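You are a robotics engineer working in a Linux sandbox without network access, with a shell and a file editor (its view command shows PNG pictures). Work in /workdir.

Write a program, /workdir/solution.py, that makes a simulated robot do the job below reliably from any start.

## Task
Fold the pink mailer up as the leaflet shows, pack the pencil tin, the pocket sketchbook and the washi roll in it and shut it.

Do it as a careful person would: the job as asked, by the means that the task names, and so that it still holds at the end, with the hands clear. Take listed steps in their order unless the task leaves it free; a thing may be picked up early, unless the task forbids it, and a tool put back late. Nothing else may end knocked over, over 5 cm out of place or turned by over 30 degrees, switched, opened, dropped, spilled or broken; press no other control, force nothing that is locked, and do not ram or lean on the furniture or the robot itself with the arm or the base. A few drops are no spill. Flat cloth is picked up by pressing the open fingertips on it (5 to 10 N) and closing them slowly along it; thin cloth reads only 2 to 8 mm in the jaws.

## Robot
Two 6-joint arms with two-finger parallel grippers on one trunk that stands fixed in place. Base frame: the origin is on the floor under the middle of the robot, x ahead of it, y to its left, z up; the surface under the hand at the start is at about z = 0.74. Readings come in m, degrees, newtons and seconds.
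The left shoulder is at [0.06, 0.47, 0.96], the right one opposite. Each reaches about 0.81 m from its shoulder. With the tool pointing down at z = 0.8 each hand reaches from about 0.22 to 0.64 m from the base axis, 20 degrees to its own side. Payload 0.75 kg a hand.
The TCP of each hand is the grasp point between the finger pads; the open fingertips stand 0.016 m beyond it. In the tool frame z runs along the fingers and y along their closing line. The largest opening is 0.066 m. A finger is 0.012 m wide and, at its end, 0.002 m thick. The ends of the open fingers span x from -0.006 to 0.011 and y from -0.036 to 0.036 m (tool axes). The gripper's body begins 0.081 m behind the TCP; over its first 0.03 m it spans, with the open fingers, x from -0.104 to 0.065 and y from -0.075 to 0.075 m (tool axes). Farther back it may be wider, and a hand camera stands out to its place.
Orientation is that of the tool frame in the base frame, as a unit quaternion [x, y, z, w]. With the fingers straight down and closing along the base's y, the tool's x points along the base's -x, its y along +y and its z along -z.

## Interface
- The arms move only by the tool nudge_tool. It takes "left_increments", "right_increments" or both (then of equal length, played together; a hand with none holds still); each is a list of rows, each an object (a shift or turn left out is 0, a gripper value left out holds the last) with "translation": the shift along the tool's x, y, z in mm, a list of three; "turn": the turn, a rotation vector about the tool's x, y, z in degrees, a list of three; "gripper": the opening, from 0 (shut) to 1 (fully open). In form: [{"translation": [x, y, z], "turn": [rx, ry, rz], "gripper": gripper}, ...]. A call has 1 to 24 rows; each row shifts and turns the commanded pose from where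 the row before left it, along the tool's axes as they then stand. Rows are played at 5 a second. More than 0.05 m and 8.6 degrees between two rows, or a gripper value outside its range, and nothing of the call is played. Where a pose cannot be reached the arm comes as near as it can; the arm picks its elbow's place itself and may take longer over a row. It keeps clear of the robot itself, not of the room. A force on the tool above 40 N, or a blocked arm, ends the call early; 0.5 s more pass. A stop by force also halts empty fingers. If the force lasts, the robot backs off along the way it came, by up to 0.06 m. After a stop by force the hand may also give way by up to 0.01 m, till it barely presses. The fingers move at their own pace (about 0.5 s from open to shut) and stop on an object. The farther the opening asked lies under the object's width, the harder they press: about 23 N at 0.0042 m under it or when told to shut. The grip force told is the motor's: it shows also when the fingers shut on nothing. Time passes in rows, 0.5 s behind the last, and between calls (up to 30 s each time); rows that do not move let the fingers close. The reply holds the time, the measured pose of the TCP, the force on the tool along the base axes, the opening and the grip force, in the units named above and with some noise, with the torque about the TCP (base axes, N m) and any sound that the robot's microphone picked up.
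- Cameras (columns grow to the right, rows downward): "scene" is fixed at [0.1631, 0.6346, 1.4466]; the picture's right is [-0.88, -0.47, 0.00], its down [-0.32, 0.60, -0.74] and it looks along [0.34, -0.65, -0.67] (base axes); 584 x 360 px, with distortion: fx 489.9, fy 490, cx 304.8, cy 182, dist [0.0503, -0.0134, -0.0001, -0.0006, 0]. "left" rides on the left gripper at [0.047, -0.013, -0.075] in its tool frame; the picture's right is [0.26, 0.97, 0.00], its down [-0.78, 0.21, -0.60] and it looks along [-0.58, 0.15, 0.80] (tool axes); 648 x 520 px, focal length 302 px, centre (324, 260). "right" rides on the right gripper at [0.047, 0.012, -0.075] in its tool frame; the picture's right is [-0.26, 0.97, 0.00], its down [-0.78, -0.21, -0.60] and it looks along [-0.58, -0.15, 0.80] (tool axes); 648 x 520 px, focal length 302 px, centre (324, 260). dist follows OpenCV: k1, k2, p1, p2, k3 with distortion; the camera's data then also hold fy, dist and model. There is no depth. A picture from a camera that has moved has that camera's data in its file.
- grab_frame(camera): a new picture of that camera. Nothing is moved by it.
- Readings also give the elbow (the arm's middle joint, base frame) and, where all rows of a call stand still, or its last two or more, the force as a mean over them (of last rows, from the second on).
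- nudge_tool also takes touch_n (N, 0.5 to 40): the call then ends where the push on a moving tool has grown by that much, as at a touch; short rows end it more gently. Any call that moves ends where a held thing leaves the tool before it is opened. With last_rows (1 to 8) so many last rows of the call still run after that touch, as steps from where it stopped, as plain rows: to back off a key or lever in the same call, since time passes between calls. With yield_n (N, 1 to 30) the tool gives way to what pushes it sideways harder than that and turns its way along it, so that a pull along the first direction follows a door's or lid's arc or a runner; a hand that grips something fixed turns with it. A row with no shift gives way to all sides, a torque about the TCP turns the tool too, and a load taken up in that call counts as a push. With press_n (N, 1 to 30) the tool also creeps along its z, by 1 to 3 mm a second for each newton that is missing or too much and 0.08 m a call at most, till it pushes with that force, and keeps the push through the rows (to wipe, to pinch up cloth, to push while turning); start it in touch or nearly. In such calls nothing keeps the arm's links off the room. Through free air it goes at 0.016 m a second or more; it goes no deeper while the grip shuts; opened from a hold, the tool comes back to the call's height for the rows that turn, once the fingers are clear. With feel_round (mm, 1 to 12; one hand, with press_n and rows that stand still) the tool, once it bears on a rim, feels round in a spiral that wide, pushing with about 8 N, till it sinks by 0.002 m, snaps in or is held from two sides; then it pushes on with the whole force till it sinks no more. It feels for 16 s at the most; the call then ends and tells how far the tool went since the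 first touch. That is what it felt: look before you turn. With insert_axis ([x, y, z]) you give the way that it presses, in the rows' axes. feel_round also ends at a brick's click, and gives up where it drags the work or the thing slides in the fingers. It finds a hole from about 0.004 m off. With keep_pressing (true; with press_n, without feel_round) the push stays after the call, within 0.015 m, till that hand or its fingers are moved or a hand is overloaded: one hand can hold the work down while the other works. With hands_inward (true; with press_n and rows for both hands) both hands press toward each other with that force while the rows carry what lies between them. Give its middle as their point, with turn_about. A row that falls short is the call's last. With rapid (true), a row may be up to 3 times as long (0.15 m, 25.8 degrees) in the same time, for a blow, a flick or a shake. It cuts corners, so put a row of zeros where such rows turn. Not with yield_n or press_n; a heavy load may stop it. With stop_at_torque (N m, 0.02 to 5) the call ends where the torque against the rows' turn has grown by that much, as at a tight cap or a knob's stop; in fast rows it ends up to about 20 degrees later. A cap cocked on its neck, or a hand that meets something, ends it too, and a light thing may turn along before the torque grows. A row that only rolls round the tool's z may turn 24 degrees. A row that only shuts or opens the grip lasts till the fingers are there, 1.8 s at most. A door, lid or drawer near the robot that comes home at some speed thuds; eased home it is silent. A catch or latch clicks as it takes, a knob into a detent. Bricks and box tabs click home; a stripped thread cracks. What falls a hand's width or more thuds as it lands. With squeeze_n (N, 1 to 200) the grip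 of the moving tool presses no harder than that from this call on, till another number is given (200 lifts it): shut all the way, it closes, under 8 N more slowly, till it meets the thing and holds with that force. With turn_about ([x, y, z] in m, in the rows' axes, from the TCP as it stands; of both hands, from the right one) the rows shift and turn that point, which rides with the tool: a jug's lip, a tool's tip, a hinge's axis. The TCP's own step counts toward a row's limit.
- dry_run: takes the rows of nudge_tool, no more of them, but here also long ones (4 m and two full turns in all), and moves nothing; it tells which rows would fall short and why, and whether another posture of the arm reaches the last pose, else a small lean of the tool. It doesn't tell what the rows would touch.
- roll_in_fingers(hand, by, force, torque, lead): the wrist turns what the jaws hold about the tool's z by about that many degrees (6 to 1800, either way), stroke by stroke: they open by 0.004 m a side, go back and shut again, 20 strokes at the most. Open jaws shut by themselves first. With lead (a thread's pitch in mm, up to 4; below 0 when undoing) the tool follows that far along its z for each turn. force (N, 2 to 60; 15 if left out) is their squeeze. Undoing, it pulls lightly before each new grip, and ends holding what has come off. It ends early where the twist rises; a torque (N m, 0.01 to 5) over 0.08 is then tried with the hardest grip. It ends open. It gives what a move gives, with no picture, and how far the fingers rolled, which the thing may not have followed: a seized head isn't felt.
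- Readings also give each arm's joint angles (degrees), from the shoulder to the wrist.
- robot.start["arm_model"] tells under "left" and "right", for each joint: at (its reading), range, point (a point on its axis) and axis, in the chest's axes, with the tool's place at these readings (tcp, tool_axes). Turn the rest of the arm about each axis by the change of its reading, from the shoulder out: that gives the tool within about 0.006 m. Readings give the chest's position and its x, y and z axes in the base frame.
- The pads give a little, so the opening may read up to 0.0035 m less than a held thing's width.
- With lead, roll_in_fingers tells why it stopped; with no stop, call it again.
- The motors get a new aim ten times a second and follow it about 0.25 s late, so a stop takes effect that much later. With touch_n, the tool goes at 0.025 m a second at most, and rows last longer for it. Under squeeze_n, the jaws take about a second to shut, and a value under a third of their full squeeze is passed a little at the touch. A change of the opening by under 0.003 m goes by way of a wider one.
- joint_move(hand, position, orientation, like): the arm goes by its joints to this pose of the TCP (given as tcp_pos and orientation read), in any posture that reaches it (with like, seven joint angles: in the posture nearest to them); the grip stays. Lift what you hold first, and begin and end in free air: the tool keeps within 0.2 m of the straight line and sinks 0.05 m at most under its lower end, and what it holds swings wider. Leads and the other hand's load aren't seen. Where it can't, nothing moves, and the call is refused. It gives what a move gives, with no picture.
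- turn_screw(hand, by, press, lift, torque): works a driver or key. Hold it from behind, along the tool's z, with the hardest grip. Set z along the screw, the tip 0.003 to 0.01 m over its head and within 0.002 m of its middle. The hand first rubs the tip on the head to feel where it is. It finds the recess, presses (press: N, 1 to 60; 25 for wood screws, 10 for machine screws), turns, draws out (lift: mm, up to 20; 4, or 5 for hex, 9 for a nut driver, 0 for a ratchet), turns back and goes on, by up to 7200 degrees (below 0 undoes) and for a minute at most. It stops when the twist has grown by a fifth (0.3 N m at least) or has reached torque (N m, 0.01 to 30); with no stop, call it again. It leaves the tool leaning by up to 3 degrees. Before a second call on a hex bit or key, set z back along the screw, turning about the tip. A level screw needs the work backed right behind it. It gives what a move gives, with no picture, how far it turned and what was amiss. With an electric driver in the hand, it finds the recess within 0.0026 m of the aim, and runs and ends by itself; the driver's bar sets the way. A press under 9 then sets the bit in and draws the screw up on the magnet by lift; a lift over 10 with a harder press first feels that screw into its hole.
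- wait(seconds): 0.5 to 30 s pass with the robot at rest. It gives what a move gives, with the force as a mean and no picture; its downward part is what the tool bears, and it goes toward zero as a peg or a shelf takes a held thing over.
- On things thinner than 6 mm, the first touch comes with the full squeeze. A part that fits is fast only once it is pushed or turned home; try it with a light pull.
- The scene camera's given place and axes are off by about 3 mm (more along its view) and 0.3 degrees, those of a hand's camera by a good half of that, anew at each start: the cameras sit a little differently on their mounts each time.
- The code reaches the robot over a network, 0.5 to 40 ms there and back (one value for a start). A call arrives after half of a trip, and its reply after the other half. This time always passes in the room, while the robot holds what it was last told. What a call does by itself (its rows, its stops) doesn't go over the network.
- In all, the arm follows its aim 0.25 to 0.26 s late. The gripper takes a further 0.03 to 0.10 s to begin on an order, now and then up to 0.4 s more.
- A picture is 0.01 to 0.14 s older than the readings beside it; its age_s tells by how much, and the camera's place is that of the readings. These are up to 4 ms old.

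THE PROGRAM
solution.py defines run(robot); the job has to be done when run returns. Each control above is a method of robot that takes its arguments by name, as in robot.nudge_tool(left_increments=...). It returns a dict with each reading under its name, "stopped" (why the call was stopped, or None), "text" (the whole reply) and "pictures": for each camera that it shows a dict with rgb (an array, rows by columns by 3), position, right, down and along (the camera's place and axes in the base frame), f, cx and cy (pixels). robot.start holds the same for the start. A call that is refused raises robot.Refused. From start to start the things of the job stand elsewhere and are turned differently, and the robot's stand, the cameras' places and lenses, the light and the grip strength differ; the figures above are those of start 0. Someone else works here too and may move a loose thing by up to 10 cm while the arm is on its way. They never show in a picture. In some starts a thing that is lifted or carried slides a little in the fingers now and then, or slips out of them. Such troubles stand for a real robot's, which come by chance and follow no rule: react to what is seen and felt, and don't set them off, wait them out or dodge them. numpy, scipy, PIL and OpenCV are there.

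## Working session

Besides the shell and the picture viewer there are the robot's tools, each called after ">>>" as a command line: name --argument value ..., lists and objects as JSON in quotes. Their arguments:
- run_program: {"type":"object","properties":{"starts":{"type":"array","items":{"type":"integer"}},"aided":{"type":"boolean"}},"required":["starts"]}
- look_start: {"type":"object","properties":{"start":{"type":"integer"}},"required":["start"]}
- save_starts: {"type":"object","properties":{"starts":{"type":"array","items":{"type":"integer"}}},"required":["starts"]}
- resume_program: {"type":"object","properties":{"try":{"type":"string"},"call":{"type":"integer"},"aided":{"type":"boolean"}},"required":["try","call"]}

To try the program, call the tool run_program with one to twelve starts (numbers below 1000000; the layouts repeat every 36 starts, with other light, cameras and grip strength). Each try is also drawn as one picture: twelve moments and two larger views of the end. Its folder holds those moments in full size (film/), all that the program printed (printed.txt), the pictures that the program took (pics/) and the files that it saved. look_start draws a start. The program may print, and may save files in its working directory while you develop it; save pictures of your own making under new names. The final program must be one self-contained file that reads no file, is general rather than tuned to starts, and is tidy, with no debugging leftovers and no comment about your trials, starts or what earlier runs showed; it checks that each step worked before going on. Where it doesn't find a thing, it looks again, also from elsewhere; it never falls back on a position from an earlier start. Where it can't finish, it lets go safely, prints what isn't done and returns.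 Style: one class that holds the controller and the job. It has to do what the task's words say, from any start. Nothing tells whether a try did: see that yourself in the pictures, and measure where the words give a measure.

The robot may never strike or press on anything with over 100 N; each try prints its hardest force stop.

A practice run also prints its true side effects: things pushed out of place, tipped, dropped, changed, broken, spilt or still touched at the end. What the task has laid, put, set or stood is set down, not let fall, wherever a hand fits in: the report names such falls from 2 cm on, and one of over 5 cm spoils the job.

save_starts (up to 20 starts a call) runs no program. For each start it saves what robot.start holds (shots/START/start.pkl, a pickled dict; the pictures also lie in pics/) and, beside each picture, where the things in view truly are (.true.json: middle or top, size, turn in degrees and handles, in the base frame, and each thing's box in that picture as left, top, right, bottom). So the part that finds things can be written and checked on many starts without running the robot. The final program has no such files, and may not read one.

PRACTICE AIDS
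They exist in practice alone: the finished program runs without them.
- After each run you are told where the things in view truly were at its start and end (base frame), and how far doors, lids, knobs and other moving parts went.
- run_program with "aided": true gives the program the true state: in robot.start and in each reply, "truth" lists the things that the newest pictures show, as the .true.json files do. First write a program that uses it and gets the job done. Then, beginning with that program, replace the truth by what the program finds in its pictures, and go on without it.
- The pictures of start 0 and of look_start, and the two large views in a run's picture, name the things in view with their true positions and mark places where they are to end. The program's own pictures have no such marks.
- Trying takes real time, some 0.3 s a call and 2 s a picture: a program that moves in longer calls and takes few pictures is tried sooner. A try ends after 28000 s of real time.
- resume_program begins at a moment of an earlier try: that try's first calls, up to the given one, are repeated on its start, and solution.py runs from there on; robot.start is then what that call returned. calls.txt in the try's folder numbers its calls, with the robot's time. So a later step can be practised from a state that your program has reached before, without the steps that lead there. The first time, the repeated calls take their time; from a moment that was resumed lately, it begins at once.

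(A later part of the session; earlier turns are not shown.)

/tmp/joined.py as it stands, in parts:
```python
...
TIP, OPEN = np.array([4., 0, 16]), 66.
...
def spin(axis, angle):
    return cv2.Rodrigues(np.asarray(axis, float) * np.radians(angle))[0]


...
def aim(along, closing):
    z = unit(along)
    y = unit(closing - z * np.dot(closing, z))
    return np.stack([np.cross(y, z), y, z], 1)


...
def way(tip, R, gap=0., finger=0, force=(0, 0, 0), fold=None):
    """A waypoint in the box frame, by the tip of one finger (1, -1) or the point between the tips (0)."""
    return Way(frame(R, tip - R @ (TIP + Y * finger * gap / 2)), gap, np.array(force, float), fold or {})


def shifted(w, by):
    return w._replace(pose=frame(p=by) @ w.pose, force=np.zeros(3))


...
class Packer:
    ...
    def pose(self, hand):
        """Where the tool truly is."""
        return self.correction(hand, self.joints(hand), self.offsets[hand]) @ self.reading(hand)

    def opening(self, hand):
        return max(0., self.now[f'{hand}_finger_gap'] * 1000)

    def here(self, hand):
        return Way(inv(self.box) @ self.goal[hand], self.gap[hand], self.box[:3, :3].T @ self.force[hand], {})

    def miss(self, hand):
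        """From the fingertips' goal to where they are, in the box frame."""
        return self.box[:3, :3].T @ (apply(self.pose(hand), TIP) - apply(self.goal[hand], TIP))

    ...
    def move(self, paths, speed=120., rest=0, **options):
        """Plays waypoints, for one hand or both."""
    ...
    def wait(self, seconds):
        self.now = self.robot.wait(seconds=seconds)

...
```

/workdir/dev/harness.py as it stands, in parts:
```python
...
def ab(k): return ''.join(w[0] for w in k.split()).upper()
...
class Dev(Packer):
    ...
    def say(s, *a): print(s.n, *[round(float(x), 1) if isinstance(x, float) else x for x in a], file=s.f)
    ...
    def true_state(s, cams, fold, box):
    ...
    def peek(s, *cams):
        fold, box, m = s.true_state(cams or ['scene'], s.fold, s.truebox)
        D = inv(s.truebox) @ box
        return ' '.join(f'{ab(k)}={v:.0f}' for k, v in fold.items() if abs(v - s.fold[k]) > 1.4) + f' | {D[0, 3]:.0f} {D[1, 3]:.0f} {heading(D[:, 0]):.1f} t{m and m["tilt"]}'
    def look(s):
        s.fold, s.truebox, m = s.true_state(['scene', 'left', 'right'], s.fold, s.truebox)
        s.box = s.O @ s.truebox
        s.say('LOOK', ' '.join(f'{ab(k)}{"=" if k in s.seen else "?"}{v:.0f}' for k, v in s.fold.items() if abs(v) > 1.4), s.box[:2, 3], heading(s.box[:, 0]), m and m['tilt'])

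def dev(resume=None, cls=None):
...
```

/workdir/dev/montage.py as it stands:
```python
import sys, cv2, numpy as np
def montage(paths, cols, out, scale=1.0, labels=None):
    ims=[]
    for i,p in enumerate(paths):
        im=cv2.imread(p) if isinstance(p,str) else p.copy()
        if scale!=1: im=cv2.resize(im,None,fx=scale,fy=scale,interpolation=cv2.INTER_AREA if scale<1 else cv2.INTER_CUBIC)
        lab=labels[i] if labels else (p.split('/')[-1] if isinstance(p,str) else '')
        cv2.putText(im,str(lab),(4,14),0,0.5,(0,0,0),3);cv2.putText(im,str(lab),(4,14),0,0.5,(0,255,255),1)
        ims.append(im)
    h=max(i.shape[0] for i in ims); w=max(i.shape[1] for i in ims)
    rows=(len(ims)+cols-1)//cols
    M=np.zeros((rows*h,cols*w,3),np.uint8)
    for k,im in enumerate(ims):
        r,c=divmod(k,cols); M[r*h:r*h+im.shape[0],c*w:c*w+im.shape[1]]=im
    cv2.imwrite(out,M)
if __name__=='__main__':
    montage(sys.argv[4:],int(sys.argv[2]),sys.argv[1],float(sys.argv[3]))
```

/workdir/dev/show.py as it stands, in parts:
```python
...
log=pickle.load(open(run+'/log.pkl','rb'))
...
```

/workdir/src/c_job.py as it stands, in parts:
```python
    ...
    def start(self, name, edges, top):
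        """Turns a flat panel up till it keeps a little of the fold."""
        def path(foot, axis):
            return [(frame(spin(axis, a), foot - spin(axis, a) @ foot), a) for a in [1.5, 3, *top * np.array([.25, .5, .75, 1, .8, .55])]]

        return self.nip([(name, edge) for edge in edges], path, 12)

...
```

View /workdir/runs/080_start29/film.png

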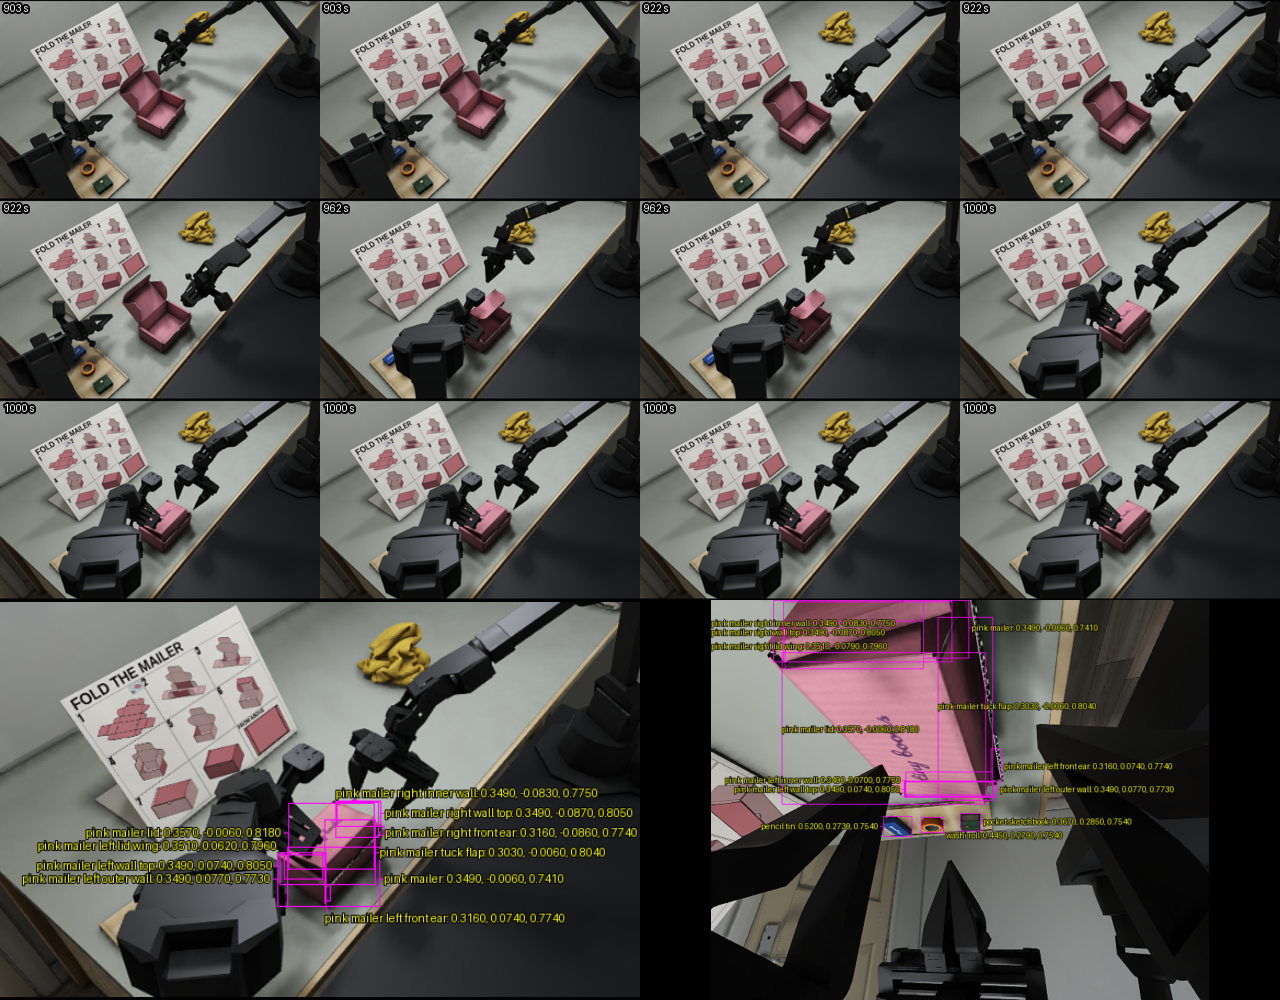

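```bash
cd /workdir; cat dev/show.py; python - <<'EOF'
import pickle
L=pickle.load(open('runs/080_start29/log.pkl','rb'))
print([(e['n'],e['cam']) for e in L])
t=L[-1]['truth']
for k,v in t.items(): print(k,{a:b for a,b in v.items() if a in('now','shut','open','centre','size','state','latched')})
EOF
```

```text
import sys,glob,pickle,cv2,numpy as np
sys.path.insert(0,'/workdir/dev')
from montage import montage
# show.py RUN cols scale n,n,n [x0,y0,x1,y1]
run=sorted(glob.glob(f'/workdir/runs/{sys.argv[1]}*'))[-1]
log=pickle.load(open(run+'/log.pkl','rb'))
ns=[int(x) for x in sys.argv[4].split(',')] if len(sys.argv)>4 and sys.argv[4]!='all' else [r['n'] for r in log]
c=[int(x) for x in sys.argv[5].split(',')] if len(sys.argv)>5 else None
rs=[r for r in log if r['n'] in ns]
ims=[np.ascontiguousarray((r['pic']['rgb'][c[1]:c[3],c[0]:c[2]] if c else r['pic']['rgb'])[:,:,::-1]) for r in rs]
montage(ims,int(sys.argv[2]),'/workdir/view/a.png',float(sys.argv[3]),[f"{r['n']} {r['cam']}" for r in rs])
print([(r['n'],r['cam'][0]) for r in log])
[(564, 'right'), (566, 'right'), (569, 'scene'), (570, 'left'), (571, 'right'), (585, 'right'), (587, 'right'), (589, 'right'), (591, 'right'), (593, 'right'), (595, 'right'), (597, 'right'), (599, 'right'), (601, 'right'), (603, 'right'), (605, 'right'), (607, 'right'), (609, 'scene'), (610, 'left'), (611, 'right'), (615, 'right'), (617, 'right'), (619, 'right'), (621, 'right'), (623, 'right'), (625, 'right'), (627, 'right'), (629, 'right'), (631, 'right'), (633, 'right'), (635, 'right'), (637, 'right'), (639, 'right'), (644, 'scene'), (645, 'left'), (646, 'right')]
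pink mailer {'centre': [0.349, -0.006, 0.741], 'size': [0.166, 0.103, 0.003]}
pencil tin {'centre': [0.52, 0.273, 0.754], 'size': [0.072, 0.034, 0.016]}
pocket sketchbook {'centre': [0.367, 0.285, 0.754], 'size': [0.038, 0.05, 0.017]}
washi roll {'centre': [0.445, 0.279, 0.754], 'size': [0.044, 0.044, 0.016]}
left wall top {'centre': [0.349, 0.074, 0.805], 'now': 83.6}
right wall top {'centre': [0.349, -0.087, 0.805], 'now': 78.7}
tuck flap {'centre': [0.303, -0.006, 0.804], 'now': 92.3}
left lid wing {'centre': [0.351, 0.062, 0.796], 'now': 100.3}
lid {'centre': [0.357, -0.006, 0.818], 'now': 78.6}
right lid wing {'centre': [0.351, -0.079, 0.796], 'now': 89.1}
right front ear {'centre': [0.316, -0.086, 0.774], 'now': 89.4}
left inner wall {'centre': [0.349, 0.07, 0.775], 'now': 95.7}
left outer wall {'centre': [0.349, 0.077, 0.773], 'now': 89.5}
right inner wall {'centre': [0.349, -0.083, 0.775], 'now': 100.5}
left front ear {'centre': [0.316, 0.074, 0.774], 'now': 89.4}
left back ear {'centre': [0.38, 0.074, 0.773], 'now': 89.4}
```

```bash
cd /workdir; python dev/show.py 080 3 0.66 629,631,633,639,644,645 >/dev/null; ls runs/080_start29/film | head -20; grep -n -i -e heard -e sound runs/080_start29/calls.txt | head
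```

```text
00_903s.png
01_903s.png
02_922s.png
03_922s.png
04_922s.png
05_962s.png
06_962s.png
07_1000s.png
08_1000s.png
09_1000s.png
10_1000s.png
11_1000s.png
```

View /workdir/view/a.png

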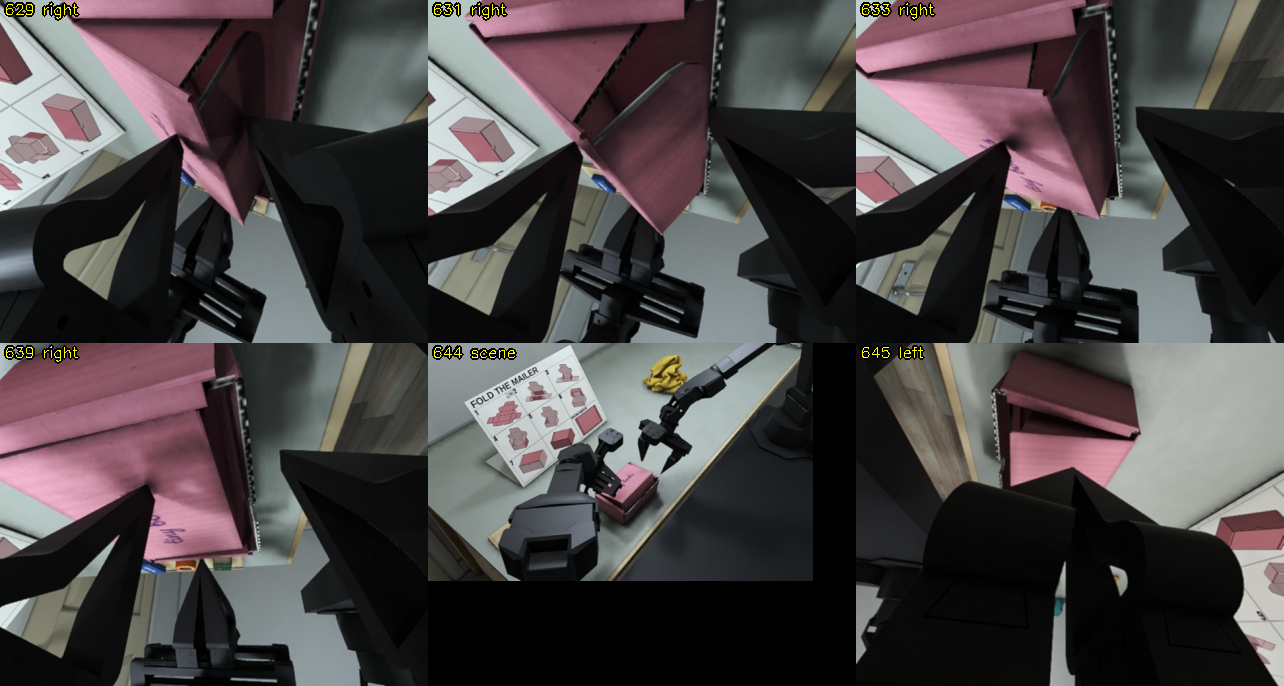

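```bash
cd /workdir; cat > solution.py <<'EOF'
import sys; sys.path.insert(0,'/workdir/dev')
from harness import *
def job(s):
    hand='right'
    def info():
        s.true_state(['scene'],s.fold,s.truebox); t=s.truth
        return {ab(k):t[k]['now'] for k in ('front wall','back wall','lid','tuck flap') if k in t}
    s.say(info()); s.wait(30); s.say(info())
    R0=s.here(hand).pose[:3,:3]; finger=int(np.sign(R0[1,1]))
    across=spin(X,16)@Y
    R=aim(spin(across,16)@np.cross(across,X),across*finger)
    def at(z,gap=OPEN,f=0,y=-8): return way(np.array([20,y,z]),R,gap,finger,(0,0,-f))
    s.move({hand:[at(95)]},60); s.move({hand:[at(66),at(65,OPEN,10)]},40,rest=2)
    s.say(s.miss(hand),s.peek(hand),info())
    for gap in (56,48,42,36):
        s.move({hand:[at(65,gap,12,-8-(OPEN-gap)*.25)]},40,rest=3,squeeze_n=8)
        s.say(gap,s.opening(hand),s.miss(hand),s.peek(hand),info())
    w=s.here(hand)
    s.move({hand:[w._replace(force=-20*Z)]},40,rest=5); s.say(s.miss(hand),s.peek(hand),info())
    s.wait(20)
    s.move({hand:[shifted(w,10*Z)]},20,rest=2); s.say(s.miss(hand),s.peek(hand),info())
    s.move({hand:[shifted(w,10*Z)._replace(gap=OPEN),shifted(w,70*Z)._replace(gap=OPEN)]},50,squeeze_n=200); s.say(s.peek(hand),info())
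    s.wait(20); s.look()
run=dev(('080_start29',646))(job)
EOF
```

```text
(no output)
```

>>> resume_program --try "080_start29" --call 646 --aided true

```text
start 29: the program ran to its end; ended at 1087 s after 33 calls; force stops 0; side effects: none; picture: runs/081_start29/film.png
truly, at the start (base frame, m): pink mailer middle [0.366, -0.065, 0.741], turned -102.0 degrees; pencil tin middle [0.52, 0.273, 0.754], turned -90.0 degrees; pink mailer inside top [0.37, -0.066, 0.743], turned -102.0 degrees; pocket sketchbook middle [0.367, 0.285, 0.754], turned -11.0 degrees; washi roll middle [0.445, 0.279, 0.754], turned -95.0 degrees; pink mailer front wall middle [0.286, -0.048, 0.741], turned to 0.0 degrees (shut 90.0, open 0.0); pink mailer back wall middle [0.448, -0.083, 0.741], turned to -0.0 degrees (shut 90.0, open 0.0); pink mailer right outer wall middle [0.342, -0.178, 0.741], turned to -0.0 degrees (shut 90.0, open 0.0); pink mailer right front ear middle [0.265, -0.148, 0.741], turned to -0.0 degrees (shut 90.0, open 0.0); order board middle [0.445, 0.279, 0.745], turned -95.0 degrees; pink mailer left front ear middle [0.308, 0.052, 0.741], turned to -0.0 degrees (shut 90.0, open 0.0); pink mailer left outer wall middle [0.39, 0.047, 0.741], turned to -0.0 degrees (shut 90.0, open 0.0); pink mailer right back ear middle [0.425, -0.182, 0.741], turned to 0.0 degrees (shut 90.0, open 0.0); pink mailer right wall top middle [0.335, -0.212, 0.741], turned to -0.0 degrees (shut 90.0, open 0.0); pink mailer left back ear middle [0.468, 0.018, 0.741], turned to 0.0 degrees (shut 90.0, open 0.0); pink mailer left wall top middle [0.398, 0.081, 0.741], turned to -0.0 degrees (shut 90.0, open 0.0)
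truly, at the end (base frame, m): pencil tin middle [0.52, 0.273, 0.754], turned -90.0 degrees; pocket sketchbook middle [0.367, 0.285, 0.754], turned -11.0 degrees; washi roll middle [0.445, 0.279, 0.754], turned -95.0 degrees; pink mailer left wall top middle [0.354, 0.072, 0.805], turned to 83.0 degrees (shut 90.0, open 0.0); pink mailer lid middle [0.357, -0.008, 0.802], turned to 92.5 degrees (shut 90.0, open 0.0); pink mailer right wall top middle [0.357, -0.088, 0.805], turned to 78.1 degrees (shut 90.0, open 0.0); pink mailer front wall middle [0.304, -0.009, 0.773], turned to 90.4 degrees (shut 90.0, open 0.0); pink mailer tuck flap middle [0.307, -0.009, 0.772], turned to 87.0 degrees (shut 90.0, open 0.0); pink mailer left lid wing middle [0.357, 0.06, 0.78], turned to 100.2 degrees (shut 90.0, open 0.0); pink mailer left inner wall middle [0.354, 0.068, 0.775], turned to 96.3 degrees (shut 90.0, open 0.0); pink mailer left outer wall middle [0.354, 0.075, 0.773], turned to 89.6 degrees (shut 90.0, open 0.0); pink mailer right inner wall middle [0.357, -0.085, 0.775], turned to 101.1 degrees (shut 90.0, open 0.0); pink mailer right outer wall middle [0.357, -0.092, 0.773], turned to 89.7 degrees (shut 90.0, open 0.0); pink mailer back wall middle [0.407, -0.007, 0.773], turned to 90.1 degrees (shut 90.0, open 0.0); order board middle [0.445, 0.279, 0.745], turned -95.0 degrees; mailer leaflet middle [0.735, -0.043, 0.873], turned -88.0 degrees
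truly, parts that move: pink mailer front wall turns from 90 (shut) to 0 (open) degrees: 0 at the start, 0 to 90.5 on the way, 90.4 at the end; pink mailer back wall turns from 90 (shut) to 0 (open) degrees: -0 at the start, -0 to 91.2 on the way, 90.1 at the end; pink mailer right outer wall turns from 90 (shut) to 0 (open) degrees: -0 at the start, -0 to 89.9 on the way, 89.7 at the end; pink mailer right front ear turns from 90 (shut) to 0 (open) degrees: -0 at the start, -0 to 89.4 on the way, 89.4 at the end; pink mailer left front ear turns from 90 (shut) to 0 (open) degrees: -0 at the start, -0 to 91.1 on the way, 89.5 at the end; pink mailer left outer wall turns from 90 (shut) to 0 (open) degrees: -0 at the start, -0 to 90.4 on the way, 89.6 at the end; pink mailer right back ear turns from 90 (shut) to 0 (open) degrees: 0 at the start, 0 to 89.5 on the way, 89.4 at the end; pink mailer right wall top turns from 90 (shut) to 0 (open) degrees: -0 at the start, -0 to 80.1 on the way, 78.1 at the end
```

```bash
cd /workdir; ./o | grep -v -e travel -e force
```

```text
647 {'L': 78.6, 'TF': 92.3}
649 {'L': 78.6, 'TF': 92.3}
653 [ 3.1 0.3 -1.5] BW=86 L=97 TF=82 | 2 -1 0.0 t0 {'FW': 82.9, 'BW': 85.7, 'L': 96.9, 'TF': 81.9}
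656 56 56.2 [ 2.8 1.8 -1.6] BW=87 L=96 TF=83 | 2 -1 0.1 t0 {'FW': 82.9, 'BW': 86.6, 'L': 96.0, 'TF': 82.9}
659 48 48.8 [ 3. 1.6 -1.6] FW=87 BW=88 L=94 TF=85 | 0 0 0.0 tNone {'FW': 87.2, 'BW': 88.2, 'L': 94.5, 'TF': 84.7}
662 42 44.2 [ 3.1 0.6 -1.7] FW=90 L=93 TF=87 | 0 0 0.0 tNone {'FW': 90.5, 'BW': 90.0, 'L': 92.7, 'TF': 86.8}
665 36 43.7 [ 3. -0.7 -2.4] FW=90 L=93 TF=87 | 0 0 0.0 tNone {'FW': 90.5, 'BW': 90.0, 'L': 92.7, 'TF': 86.8}
668 [ 3.3 -0.5 -2.4] FW=90 L=93 TF=87 | 0 0 0.0 tNone {'FW': 90.5, 'BW': 90.0, 'L': 92.7, 'TF': 86.8}
672 [2.5 2.4 0.3] FW=90 L=92 TF=87 | 0 0 0.0 tNone {'FW': 90.4, 'BW': 90.1, 'L': 92.5, 'TF': 87.0}
675 FW=90 L=92 TF=87 | 0 0 0.0 tNone {'FW': 90.4, 'BW': 90.1, 'L': 92.5, 'TF': 87.0}
679 LOOK FW=90 BW=90 L=92 TF=87 LFE?89 LBE=90 LLW=100 LOW=90 LWT=83 LIW=96 RFE?89 RBE?89 RLW?89 ROW=90 RWT=78 RIW=101 [350. -1.1] -89.8 None
679 MARK end 61s
```

```bash
cd /workdir; cat dev/model.py; sed -n 1,295p dev/lib.py | grep -n -e 'def ' -e 'class '; awk '/def view/,/def travel_xx/' dev/lib.py | head -120
```

```text
import numpy as np, cv2
from scipy.spatial.transform import Rotation as Rot
from kin import mk
def ex(v): return Rot.from_rotvec(v).as_matrix()
def rv(R): return Rot.from_matrix(R).as_rotvec()
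TH=3.0
def mirror(P): return [(-x,y) for x,y in P]
HALF=[(0,-104),(5,-105.4),(8.7,-109),(10,-114.3),(80,-114.3),(80,-112.4),(102.7,-110.7),(127.1,-96.3),(127.1,-58),(123,-54.5),
      None,(126,-53),(146.4,-53),(146.4,-48.5),(153,-48.7),(214,-45.9),(214,45.9),(153,48.7),(146.4,48.5),(146.4,53),(126,53),
      None,(123,54.5),(127.1,58),(127.1,96.3),(102.7,110.7),(84,112.2),None,(84,119.3),(97.3,126.6),(112.4,140.7),(125.8,159),(125.8,188.3),(72,207.7),(72,214.4),(67.3,214.4),(67.3,252),(64.4,261),(57.7,267.3),(49,270.5),(0,270.5)]
def samples(step=5):
    P=[];D=[]
    for a,b in zip(HALF[:-1],HALF[1:]):
        if a is None or b is None: continue
        a=np.array(a,float);b=np.array(b,float);L=np.linalg.norm(b-a)
        if L<8: continue
        n=int(max(1,(L-3)//step))
        for t in np.linspace(2.5/L,1-2.5/L,n) if n>1 else [.5]:
            p=a+(b-a)*t;d=(b-a)/L;nn=np.array([d[1],-d[0]])
            if p[0]>214 and abs(p[1])<11: continue
            P+= [p,p*[-1,1]];D+=[nn,nn*[-1,1]]
    return np.array(P),np.array(D)
def pink(rgb):
    f=rgb.astype(np.float32)
    return (f[...,0]-f[...,1])/(f[...,0]+f[...,1]+30)
def pr(p,T,X):
    Y=(X-T[:3,3])@T[:3,:3]
    z=np.maximum(Y[...,2],1e-3)
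    return np.stack([p['f']*Y[...,0]/z+p['cx'],p['f']*Y[...,1]/z+p['cy']],-1)
def samp(im,uv): return cv2.remap(im,(uv[...,0]-PO).astype(np.float32),(uv[...,1]-PO).astype(np.float32),cv2.INTER_LINEAR,borderMode=cv2.BORDER_CONSTANT,borderValue=np.nan)
PO=0.5
def fit_flat(p,T0,M,dbg=None,ranges=(30,20,12,6,4,3,3)):
    """camera pose T (world) from flat blank at M"""
    P,N=samples()
    f=p['rgb'].astype(np.float32); ch=f[...,0]-f[...,1]; lum=f.max(2)
    T=T0.copy()
    for R in ranges:
        camM=(T[:3,3]-M[:3,3])@M[:3,:3]*1000
        face=((camM[:2]-P)*N).sum(1)>0
        z=np.full(len(P),TH)
        X=np.c_[P,z]/1000@M[:3,:3].T+M[:3,3]
        Tg=np.c_[-N[:,1],N[:,0],0*z]@M[:3,:3].T
        uv=pr(p,T,X);t=pr(p,T,X+Tg*1e-3)-uv;t/=np.linalg.norm(t,axis=1)[:,None]+1e-9
        n=np.c_[t[:,1],-t[:,0]];o=pr(p,T,X+np.c_[N,0*z]@M[:3,:3].T*1e-3)-uv;n*=np.sign((n*o).sum(1))[:,None]
        s=np.arange(-R-3,R+3.01,.5)
        G=uv[:,None]+n[:,None]*s[None,:,None]
        c=np.mean([samp(ch,G+t[:,None]*k) for k in(-1.5,0,1.5)],0);l=samp(lum,G)
        g=(c[:,:-6]-c[:,6:]); lo=np.minimum(l[:,:-6],np.nanmax([l[:,6:],samp(lum,G[:,6:]+n[:,None]*5)],0)); sc=s[3:-3]
        g=np.where(np.isfinite(g)&(lo>np.nanpercentile(lum,80)*0.3),g,0)
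        k=(g*(1-.3*np.abs(sc)/R)).argmax(1);ii=np.arange(len(k))
        ref=np.percentile(g[ii,k],80);ok=(g[ii,k]>.5*ref)&(k>2)&(k<len(sc)-3)
        g1=np.nan_to_num(c[:,:-1]-c[:,1:]);s1=s[:-1]+.25
        w=np.clip(g1,0,None)**2*(np.abs(s1[None]-sc[k][:,None])<2)
        d=(w*s1).sum(1)/(w.sum(1)+1e-9)
        tgt=uv+n*d[:,None]
        for it in range(4):
            u=pr(p,T,X);r=((tgt-u)*n).sum(1)
            J=np.zeros((len(X),6))
            for j in range(6):
                e=np.zeros(6);e[j]=1e-5;T2=mk(ex(e[3:])@T[:3,:3],T[:3,3]+e[:3]);J[:,j]=((pr(p,T2,X)-u)*n).sum(1)/1e-5
            w=ok/(1+(r/max(R/6,.4))**2)**(1 if R>6 else 2)
            e0=np.r_[T0[:3,3]-T[:3,3],rv(T0[:3,:3]@T[:3,:3].T)];W=np.diag(1/np.r_[[.02]*3,[.06]*3]**2)*max(R/4,.5)**2
            H=J.T@(J*w[:,None])
            e=np.linalg.solve(H+W,J.T@(w*r)+W@e0)
            T=mk(ex(e[3:])@T[:3,:3],T[:3,3]+e[:3])
    inl=ok&(np.abs(r)<1)
    if dbg is not None:
        im=cv2.resize(p['rgb'][:,:,::-1],None,fx=2,fy=2)
        for a,b in zip(pr(p,T,X),inl):
            if np.abs(a).max()<2000: cv2.circle(im,tuple((a*2).astype(int)),2,(0,255,0) if b else (0,0,255),-1)
        dbg.append(im)
    return T,dict(n=int(inl.sum()),ok=int(ok.sum()),rms=float(np.sqrt(np.mean(r[inl]**2))) if inl.any() else 9,H=H,r=r,inl=inl,okm=ok,P=P,N=N,tgt=tgt,z=z)
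8:def rv(R): return Rot.from_matrix(R).as_rotvec()
9:def ex(v): return Rot.from_rotvec(v).as_matrix()
12:def unit(v): v=np.array(v,float); return v/np.linalg.norm(v)
15:def grav(h,q):
21:def between(A,B,t): return mk(A[:3,:3]@ex(rv(A[:3,:3].T@B[:3,:3])*t),A[:3,3]+(B[:3,3]-A[:3,3])*t)
22:class Bot:
23:    def __init__(s,robot,resume=None):
30:    def say(s,*a): print(s.n,*a,file=s.f)
31:    def mark(s,name=''):
33:    def read(s,h): return mk(Rot.from_quat(s.o[h+'_orientation']).as_matrix(),s.o[h+'_tcp_pos'])
34:    def q(s,h): return six(s.o[h+'_joint angles'])
35:    def pose(s,h):
37:    def send(s,paths,grips={},**kw):
54:    def jpath(s,h,T):
61:    def pic(s,c):
67:    def campose(s,h,p,q=None,dq=None,mount=None):
70:    def view(s,h):
77:    def solve(s):
79:        def un(x): return {h:(x[k*12:k*12+6],mk(ex(rad(x[k*12+9:k*12+12])),x[k*12+6:k*12+9]/1000)) for k,h in enumerate(HANDS)},s.M0@pose2(x[24]/1000,x[25]/1000,x[26],0)
80:        def f(x):
91:    def calibrate(s):
106:    def save(s): pickle.dump(s.log,open('log.pkl','wb'));pickle.dump(s.trace,open('trace.pkl','wb'))
111:def jac(h,q,p=None):
113:def aim(z,y):
115:def tilt(az,t):
118:class Bot2(Bot):
119:    def __init__(s,robot,resume=None):
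123:    def at(s,p,R,finger=0,gap=.066):
126:    def tip(s,h,finger=0,T=None):
129:    def dense(s,h,keys,speed):
138:    def command(s,h,T,F):
144:    def move(s,speed=.12,grips={},hold=0,**keys):
156:    def travel(s,h,T,grip=None,hold=1):
165:    def err(s,h): return ik(h,s.pose(h))-ik(h,s.goal[h])
166:    def settle(s,h,tol=.8,n=4):
176:    def show(s,h,name=''):
178:    def angles(s,c='scene',name=''):
183:    def calibrate(s):
199:    def locate(s,h):
208:    def best(s,h,p,z,y):
216:class Bot3(Bot2):
217:    def wait(s,t): s.o=s.r.wait(seconds=t);s.n+=1
218:    def up(s,h,d=.06,grip=None):
220:    def hold(s,h,p,az,tl,y,F=15):
225:    def truthM(s,c='scene'):
227:    def ang(s,c,n):
232:def guarded(f):
233:    def run(robot):
241:class Bot4(Bot3):
242:    def __init__(s,robot,resume=None):
245:    def command(s,h,T,F):
251:    def settle(s,h,tol=1.,n=4,w=(1,1,1)):
265:    def box(s,h,T=None): return CO.mm(inv(s.M)@(s.goal[h] if T is None else T))
266:    def near(s,A=None):
269:    def A(s): return {''.join(w[0] for w in k.split()).upper():t['now'] for k,t in s.truth.items() if 'now' in t}
270:    def hold(s,h,p,az,tl,y,F=12,high=110):
275:    def flip(s,h,panel,e,tl=8,N=4,top=30,D=8,high=40,gap=3,steps=1):
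292:    def res(s,h):
    def view(s,h):
        p=s.pic(h);T,i=MD.fit_flat(p,s.campose(h,p),s.M)
        if i['n']>50 and i['n']>.8*i['ok']:
            C=inv(i['H'])*.25+np.diag(np.r_[[.0002]*3,[.0005]*3]**2)
            s.views.append(dict(h=h,q=s.q(h),p={k:v for k,v in p.items() if k!='rgb'},T=T,M=s.M.copy(),W=np.linalg.cholesky(inv(C)).T))
        s.say('view',h,i['n'],i['ok'],i['rms'])
        s.solve()
    def solve(s):
        sig=np.r_[np.tile(np.r_[1.2,.3,.3,2,2,2,[1.2,1.2,2],[.17]*3],2),2,2,1.]
        def un(x): return {h:(x[k*12:k*12+6],mk(ex(rad(x[k*12+9:k*12+12])),x[k*12+6:k*12+9]/1000)) for k,h in enumerate(HANDS)},s.M0@pose2(x[24]/1000,x[25]/1000,x[26],0)
        def f(x):
            A,M=un(x);out=[x/sig]
            for v in s.views:
                T=v['M']@inv(M)@s.campose(v['h'],v['p'],v['q'],*A[v['h']])
                out.append(v['W']@np.r_[v['T'][:3,3]-T[:3,3],rv(v['T'][:3,:3]@T[:3,:3].T)])
            return np.concatenate(out)
        x=np.zeros(27)
        for k in range(3):
            r=f(x);J=np.array([(f(x+1e-4*e)-r)/1e-4 for e in np.eye(27)]).T;x=x-np.linalg.lstsq(J,r,rcond=None)[0]
        A,s.M=un(x);s.x=x;s.chi=(f(x)**2).sum()
        for h in HANDS: s.dq[h],s.mount[h]=A[h]
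    def calibrate(s):
        tr={t['name']:t for t in s.r.start['truth']}
        m=tr['pink mailer']; s.M0=s.M=pose2(*m['centre'][:2],m['yaw'])
        for h in HANDS[::-1]:
            other='left' if h=='right' else 'right'
            sg=1 if other=='left' else -1
            s.send({other:s.jpath(other,mk(DOWN,[0.33,0.36*sg,1.0]))})
            Tc=inv(mk(Rot.from_quat(s.r.start[h+'_orientation']).as_matrix(),s.r.start[h+'_tcp_pos']))@camT(s.r.start['pictures'][h])
            for yaw,pit,rol,dist,tg in((0,25,0,.3,(0,.05)),(70,20,20,.24,(0,0)),(20,0,-25,.2,(0,.1)),(-60,35,0,.22,(0,.1)),(-30,20,35,.17,(0,0))):
                R=rz(rad(yaw*sg))@ry(rad(pit))@rx(rad(rol*sg))@DOWN
                d=unit((R@Tc[:3,:3])@[0,-0.25,1])
                T=mk(R,tf(s.M,[*tg,0])-d*dist-R@Tc[:3,3]);q=ik(h,T)
                if q is None or (q<LIM[:,0]+5).any() or (q>LIM[:,1]-5).any() or q[4]<15: s.say('skip',q);continue
                P=s.jpath(h,T);s.send({h:P+P[-1:]});s.view(h)
        s.say('calib',s.x[:12],s.x[12:24],s.x[24:],s.chi)
    def save(s): pickle.dump(s.log,open('log.pkl','wb'));pickle.dump(s.trace,open('trace.pkl','wb'))

import warnings; warnings.simplefilter('ignore')
BAND=np.array([.22,.82,.47,.2,.28,.25]); KP=np.array([1.15,4.6,4.0,.9,1.1,.2])
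TIP=np.array([.004,0,.016])
def jac(h,q,p=None):
    ax,pts,Rs,T=chain(h,q); return np.r_[np.cross(ax,(T[:3,3] if p is None else p)-pts).T,ax.T]
def aim(z,y):
    z=unit(z);y=unit(np.array(y,float)-z*np.dot(y,z));return np.stack([np.cross(y,z),y,z],1)
def tilt(az,t):
    """pointing direction: t degrees off straight down, heading az"""
    return np.array([np.sin(rad(t))*np.cos(rad(az)),np.sin(rad(t))*np.sin(rad(az)),-np.cos(rad(t))])
class Bot2(Bot):
    def __init__(s,robot,resume=None):
        s.dirn={h:np.zeros(6) for h in HANDS}; s.bias={h:np.array([0,.17,-.07,0,0,0]) for h in HANDS}; s.goal={}; s.force={h:np.zeros(3) for h in HANDS}
        super().__init__(robot,resume)
        for h in HANDS: s.goal.setdefault(h,s.pose(h))
    def at(s,p,R,finger=0,gap=.066):
        R=s.M[:3,:3]@R
        return mk(R,tf(s.M,np.array(p,float)/1000)-R@(TIP+[0,finger*gap/2,0]))
    def tip(s,h,finger=0,T=None):
        T=s.pose(h) if T is None else T
        return tf(inv(s.M)@T,TIP+[0,finger*s.o[h+'_finger_gap']/2,0])*1000
    def dense(s,h,keys,speed):
        """keys: [(T,F)] -> rows"""
        out=[];A=s.goal[h];FA=s.force[h];qa=ik(h,A)
        for B,FB in keys:
            qb=ik(h,B)
            if qb is None or (qb<LIM[:,0]+2).any() or (qb>LIM[:,1]-2).any(): raise RuntimeError(f'unreachable {h} {qb} {B[:3,3]}')
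            n=int(max(1,np.ceil(max(np.linalg.norm(B[:3,3]-A[:3,3])/(speed*.2),np.linalg.norm(rv(A[:3,:3].T@B[:3,:3]))/rad(6),np.abs(qb-qa).max()/9)-1e-6)))
            out+=[(between(A,B,(i+1)/n),FA+(FB-FA)*(i+1)/n) for i in range(n)];A,FA,qa=B,FB,qb
        return out
    def command(s,h,T,F):
        q=ik(h,T)
        if q is None: raise RuntimeError(f'unreachable {h} {T[:3,3]}')
        s.dirn[h]=np.clip(s.dirn[h]+(q-ik(h,s.goal[h]))/.12,-1,1)
        s.goal[h]=T;s.force[h]=F
        return fk(h,q-s.dq[h]-s.bias[h]+BAND*s.dirn[h]+jac(h,q,tf(T,TIP))[:3].T@F/KP)
    def move(s,speed=.12,grips={},hold=0,**keys):
        paths={}
        for h,K in keys.items():
            K=K if isinstance(K,list) else [K]
            K=[(k[0],s.M[:3,:3]@np.array(k[1],float)) if isinstance(k,tuple) else (k,np.zeros(3)) for k in K]
            P=[];last=s.cmd[h]
            for T,F in s.dense(h,K,speed):
                C=s.command(h,T,F)
                n=int(np.ceil(max(np.linalg.norm(C[:3,3]-last[:3,3])/.048,np.linalg.norm(rv(last[:3,:3].T@C[:3,:3]))/rad(8.4),1e-6)))
                P+=[between(last,C,(i+1)/n) for i in range(n)];last=C
            paths[h]=P+P[-1:]*hold
        s.send(paths,grips)
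    def travel(s,h,T,grip=None,hold=1):
        q0=ik(h,s.goal[h]);q1=ik(h,T)
        if q1 is None: raise RuntimeError(f'unreachable {h} {T[:3,3]}')
        n=1
        while True:
            P=[fk(h,q0+(q1-q0)*i/n) for i in range(n+1)]
            if np.abs(q1-q0).max()/n<8.9 and all(np.linalg.norm(a[:3,3]-b[:3,3])<.034 and np.linalg.norm(rv(a[:3,:3].T@b[:3,:3]))<rad(5.9) for a,b in zip(P,P[1:])): break
            n+=1
        s.move(.175,{h:grip},hold,**{h:P[1:]})
    def err(s,h): return ik(h,s.pose(h))-ik(h,s.goal[h])
    def settle(s,h,tol=.8,n=4):
        for k in range(n):
            d=s.tip(h)-s.tip(h,T=s.goal[h])
            if np.linalg.norm(d)<tol: break
            e=s.err(h);big=np.abs(e)>np.array([.06,.06,.08,.15,.15,.3])
            same=s.dirn[h]*-np.sign(e)>.9
            s.bias[h]=np.clip(s.bias[h]+np.where(big&same,e*.9,0),-1,1)
            s.dirn[h]=np.where(big,-np.sign(e),s.dirn[h])
            s.send({h:[s.command(h,s.goal[h],s.force[h])]})
        s.say('settle',h,k,s.tip(h)-s.tip(h,T=s.goal[h]),'bias',s.bias[h])
    def show(s,h,name=''):
        s.say(name,h,'tip',s.tip(h),'err',s.tip(h)-s.tip(h,T=s.goal[h]),'F',s.M[:3,:3].T@np.array(s.o[h+'_force']),'gap',s.o[h+'_finger_gap'])
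    def angles(s,c='scene',name=''):
        s.pic(c)
        m=s.truth.get('pink mailer')
        ab=lambda k:''.join(w[0] for w in k.split()).upper()
        s.say(name,'ANG',{ab(k):round(t['now']) for k,t in s.truth.items() if 'now' in t and abs(t['now'])>.6},'box',m and (tf(inv(s.M),m['centre'])*1000,round(m['yaw']-np.degrees(np.arctan2(s.M[1,0],s.M[0,0])),1),m['tilt']))
    def calibrate(s):
        tr={t['name']:t for t in s.r.start['truth']}
        m=tr['pink mailer']; s.M0=s.M=pose2(*m['centre'][:2],m['yaw'])
        for h in HANDS[::-1]:
            other='left' if h=='right' else 'right'
            sg=1 if other=='left' else -1
            s.travel(other,mk(DOWN,[0.33,0.36*sg,1.0]))
```

```bash
cd /workdir; sed -n 58,70p dev/lib.py; sed -n 183,207p dev/lib.py; python - <<'EOF'
import pickle,glob,os
tot=0
for f in sorted(glob.glob('runs/*/log.pkl')):
    n=int(f.split('/')[1][:3])
    if n<37: continue
    print(f.split('/')[1],os.path.getsize(f)//1000000,end=' | ')
s=pickle.load(open('shots/29/start.pkl','rb'))
print()
for c,p in s['pictures'].items(): print(c,{k:(v if k!='rgb' else v.shape) for k,v in p.items()})
EOF
df -h /workdir | tail -1; python - <<'EOF'
import cv2,sys
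sys.path.insert(0,'/workdir/dev')
from montage import montage
ims=[cv2.imread(f'/workdir/shots/{n}/pics/000_{c}.png') for n in (0,10,28,11) for c in ('scene','left','right')]
montage(ims,3,'/workdir/view/a.png',.6,[f'{n}{c}' for n in (0,10,28,11) for c in ('scene','left','right')])
EOF
```

```text
            P=[s.cmd[h]]+[fk(h,q0+(q1-q0)*(i+1)/n) for i in range(n)]
            if all(np.linalg.norm(a[:3,3]-b[:3,3])<.045 and np.linalg.norm(rv(a[:3,:3].T@b[:3,:3]))<rad(8.3) for a,b in zip(P,P[1:])): return P[1:]
            n+=1
    def pic(s,c):
        o=s.r.grab_frame(camera=c); s.n+=1
        s.truth={t['name'].replace('pink mailer ',''):t for t in o.get('truth',[])}
        rec={'n':s.n,'cam':c,'pic':o['pictures'][c],'o':{k:v for k,v in s.o.items() if k not in('pictures','text','truth')},'truth':s.truth,'cmd':dict(s.cmd),'pose':{h:s.pose(h) for h in HANDS}}
        s.log.append(rec)
        return o['pictures'][c]
    def campose(s,h,p,q=None,dq=None,mount=None):
        q=s.q(h) if q is None else q
        return fk(h,q+(s.dq[h] if dq is None else dq))@inv(fk(h,q))@camT(p)@(s.mount[h] if mount is None else mount)
    def view(s,h):
    def calibrate(s):
        tr={t['name']:t for t in s.r.start['truth']}
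        m=tr['pink mailer']; s.M0=s.M=pose2(*m['centre'][:2],m['yaw'])
        for h in HANDS[::-1]:
            other='left' if h=='right' else 'right'
            sg=1 if other=='left' else -1
            s.travel(other,mk(DOWN,[0.33,0.36*sg,1.0]))
            Tc=inv(mk(Rot.from_quat(s.r.start[h+'_orientation']).as_matrix(),s.r.start[h+'_tcp_pos']))@camT(s.r.start['pictures'][h])
            az=np.degrees(np.arctan2(*(s.M[:2,3]-SH[h][:2])[::-1]))
            for yaw,daz,tl,dist in((0,0,20,.28),(80,40,30,.22),(0,-60,35,.2),(-80,0,15,.26)):
                R=aim(tilt(az+daz*sg,tl),rz(rad(az+yaw*sg))@[0,1,0])
                d=unit((R@Tc[:3,:3])@[0,-0.3,1])
                T=mk(R,tf(s.M,[0,.04,0])-d*dist-R@Tc[:3,3]);q=ik(h,T)
                if q is None or (q<LIM[:,0]+5).any() or (q>LIM[:,1]-5).any() or q[4]<15 or q[2]<35 or T[0,3]>.5 or T[0,3]<.2: s.say('skip',q);continue
                s.travel(h,T,hold=2);s.view(h);s.goal[h]=fk(h,ik(h,s.cmd[h])+s.dq[h]+s.bias[h]-BAND*s.dirn[h])
        s.say('calib',s.x[:12],s.x[12:24],s.x[24:],s.chi)
    def locate(s,h):
        p=s.pic(h);C=s.campose(h,p);T,i=MD.fit_flat(p,C,s.M)
        ok=i['inl'];P=np.c_[i['P'],i['z']][ok]/1000
        # planar pose from back-projected fitted points
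        uv=MD.pr(p,T,tf(s.M,P));d=np.c_[(uv-[p['cx'],p['cy']])/p['f'],np.ones(len(uv))]@C[:3,:3].T
        W=C[:3,3]+d*((.743-C[2,3])/d[:,2])[:,None];w=(1/np.linalg.norm(W-C[:3,3],axis=1)**4)[:,None];w/=w.sum()
        a=P[:,:2]-(w*P[:,:2]).sum(0);c=W[:,:2]-(w*W[:,:2]).sum(0)
        yaw=np.arctan2((w[:,0]*(a[:,0]*c[:,1]-a[:,1]*c[:,0])).sum(),(w*a*c).sum());t=(w*W[:,:2]).sum(0)-rz(yaw)[:2,:2]@(w*P[:,:2]).sum(0)
        M=pose2(*t,np.degrees(yaw));D=inv(s.M)@M;s.say('locate',i['n'],i['ok'],D[:2,3]*1000,np.degrees(np.arctan2(D[1,0],D[0,0])).round(2));s.M=M
037_start29 14 | 038_start29 23 | 039_start29 32 | 040_start29 31 | 041_start29 22 | 042_start29 10 | 043_start29 3 | 044_start29 7 | 045_start29 7 | 046_start29 10 | 047_start29 20 | 048_start29 14 | 049_start29 7 | 050_start29 11 | 051_start29 10 | 052_start29 10 | 053_start29 18 | 056_start29 39 | 057_start29 14 | 058_start29 8 | 059_start29 33 | 060_start29 9 | 061_start29 23 | 062_start29 16 | 063_start29 10 | 064_start29 9 | 065_start29 8 | 066_start29 10 | 068_start29 28 | 069_start29 28 | 070_start29 12 | 071_start29 40 | 072_start29 17 | 073_start29 11 | 074_start29 26 | 075_start29 9 | 076_start29 32 | 077_start29 28 | 078_start29 17 | 079_start29 0 | 080_start29 35 | 081_start29 17 | 
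scene {'position': array([-0.0242,  0.4715,  1.5437]), 'right': array([-0.7855, -0.6188,  0.    ]), 'down': array([-0.4492,  0.5702, -0.6878]), 'along': array([ 0.4256, -0.5403, -0.7259]), 'f': 489.9, 'cx': 304.8, 'cy': 182.0, 'fy': 490.0, 'dist': array([ 0.0503, -0.0134, -0.0001, -0.0006,  0.    ]), 'model': 'radial', 'age_s': 0.038, 'rgb': (360, 584, 3)}
right {'position': array([ 0.298 , -0.062 ,  1.0749]), 'right': array([ 0.2537,  0.9672, -0.0164]), 'down': array([ 0.7822, -0.195 ,  0.5917]), 'along': array([ 0.5691, -0.163 , -0.8059]), 'f': 302.5, 'cx': 324.0, 'cy': 260.0, 'age_s': 0.019, 'rgb': (520, 648, 3)}
left {'position': array([0.3579, 0.2989, 1.1029]), 'right': array([-0.2518,  0.9678,  0.0099]), 'down': array([0.7844, 0.1981, 0.5878]), 'along': array([ 0.5668,  0.1558, -0.809 ]), 'f': 302.5, 'cx': 324.0, 'cy': 260.0, 'age_s': 0.038, 'rgb': (520, 648, 3)}
/dev/vda        252G  3.7G   78G   5% /
```

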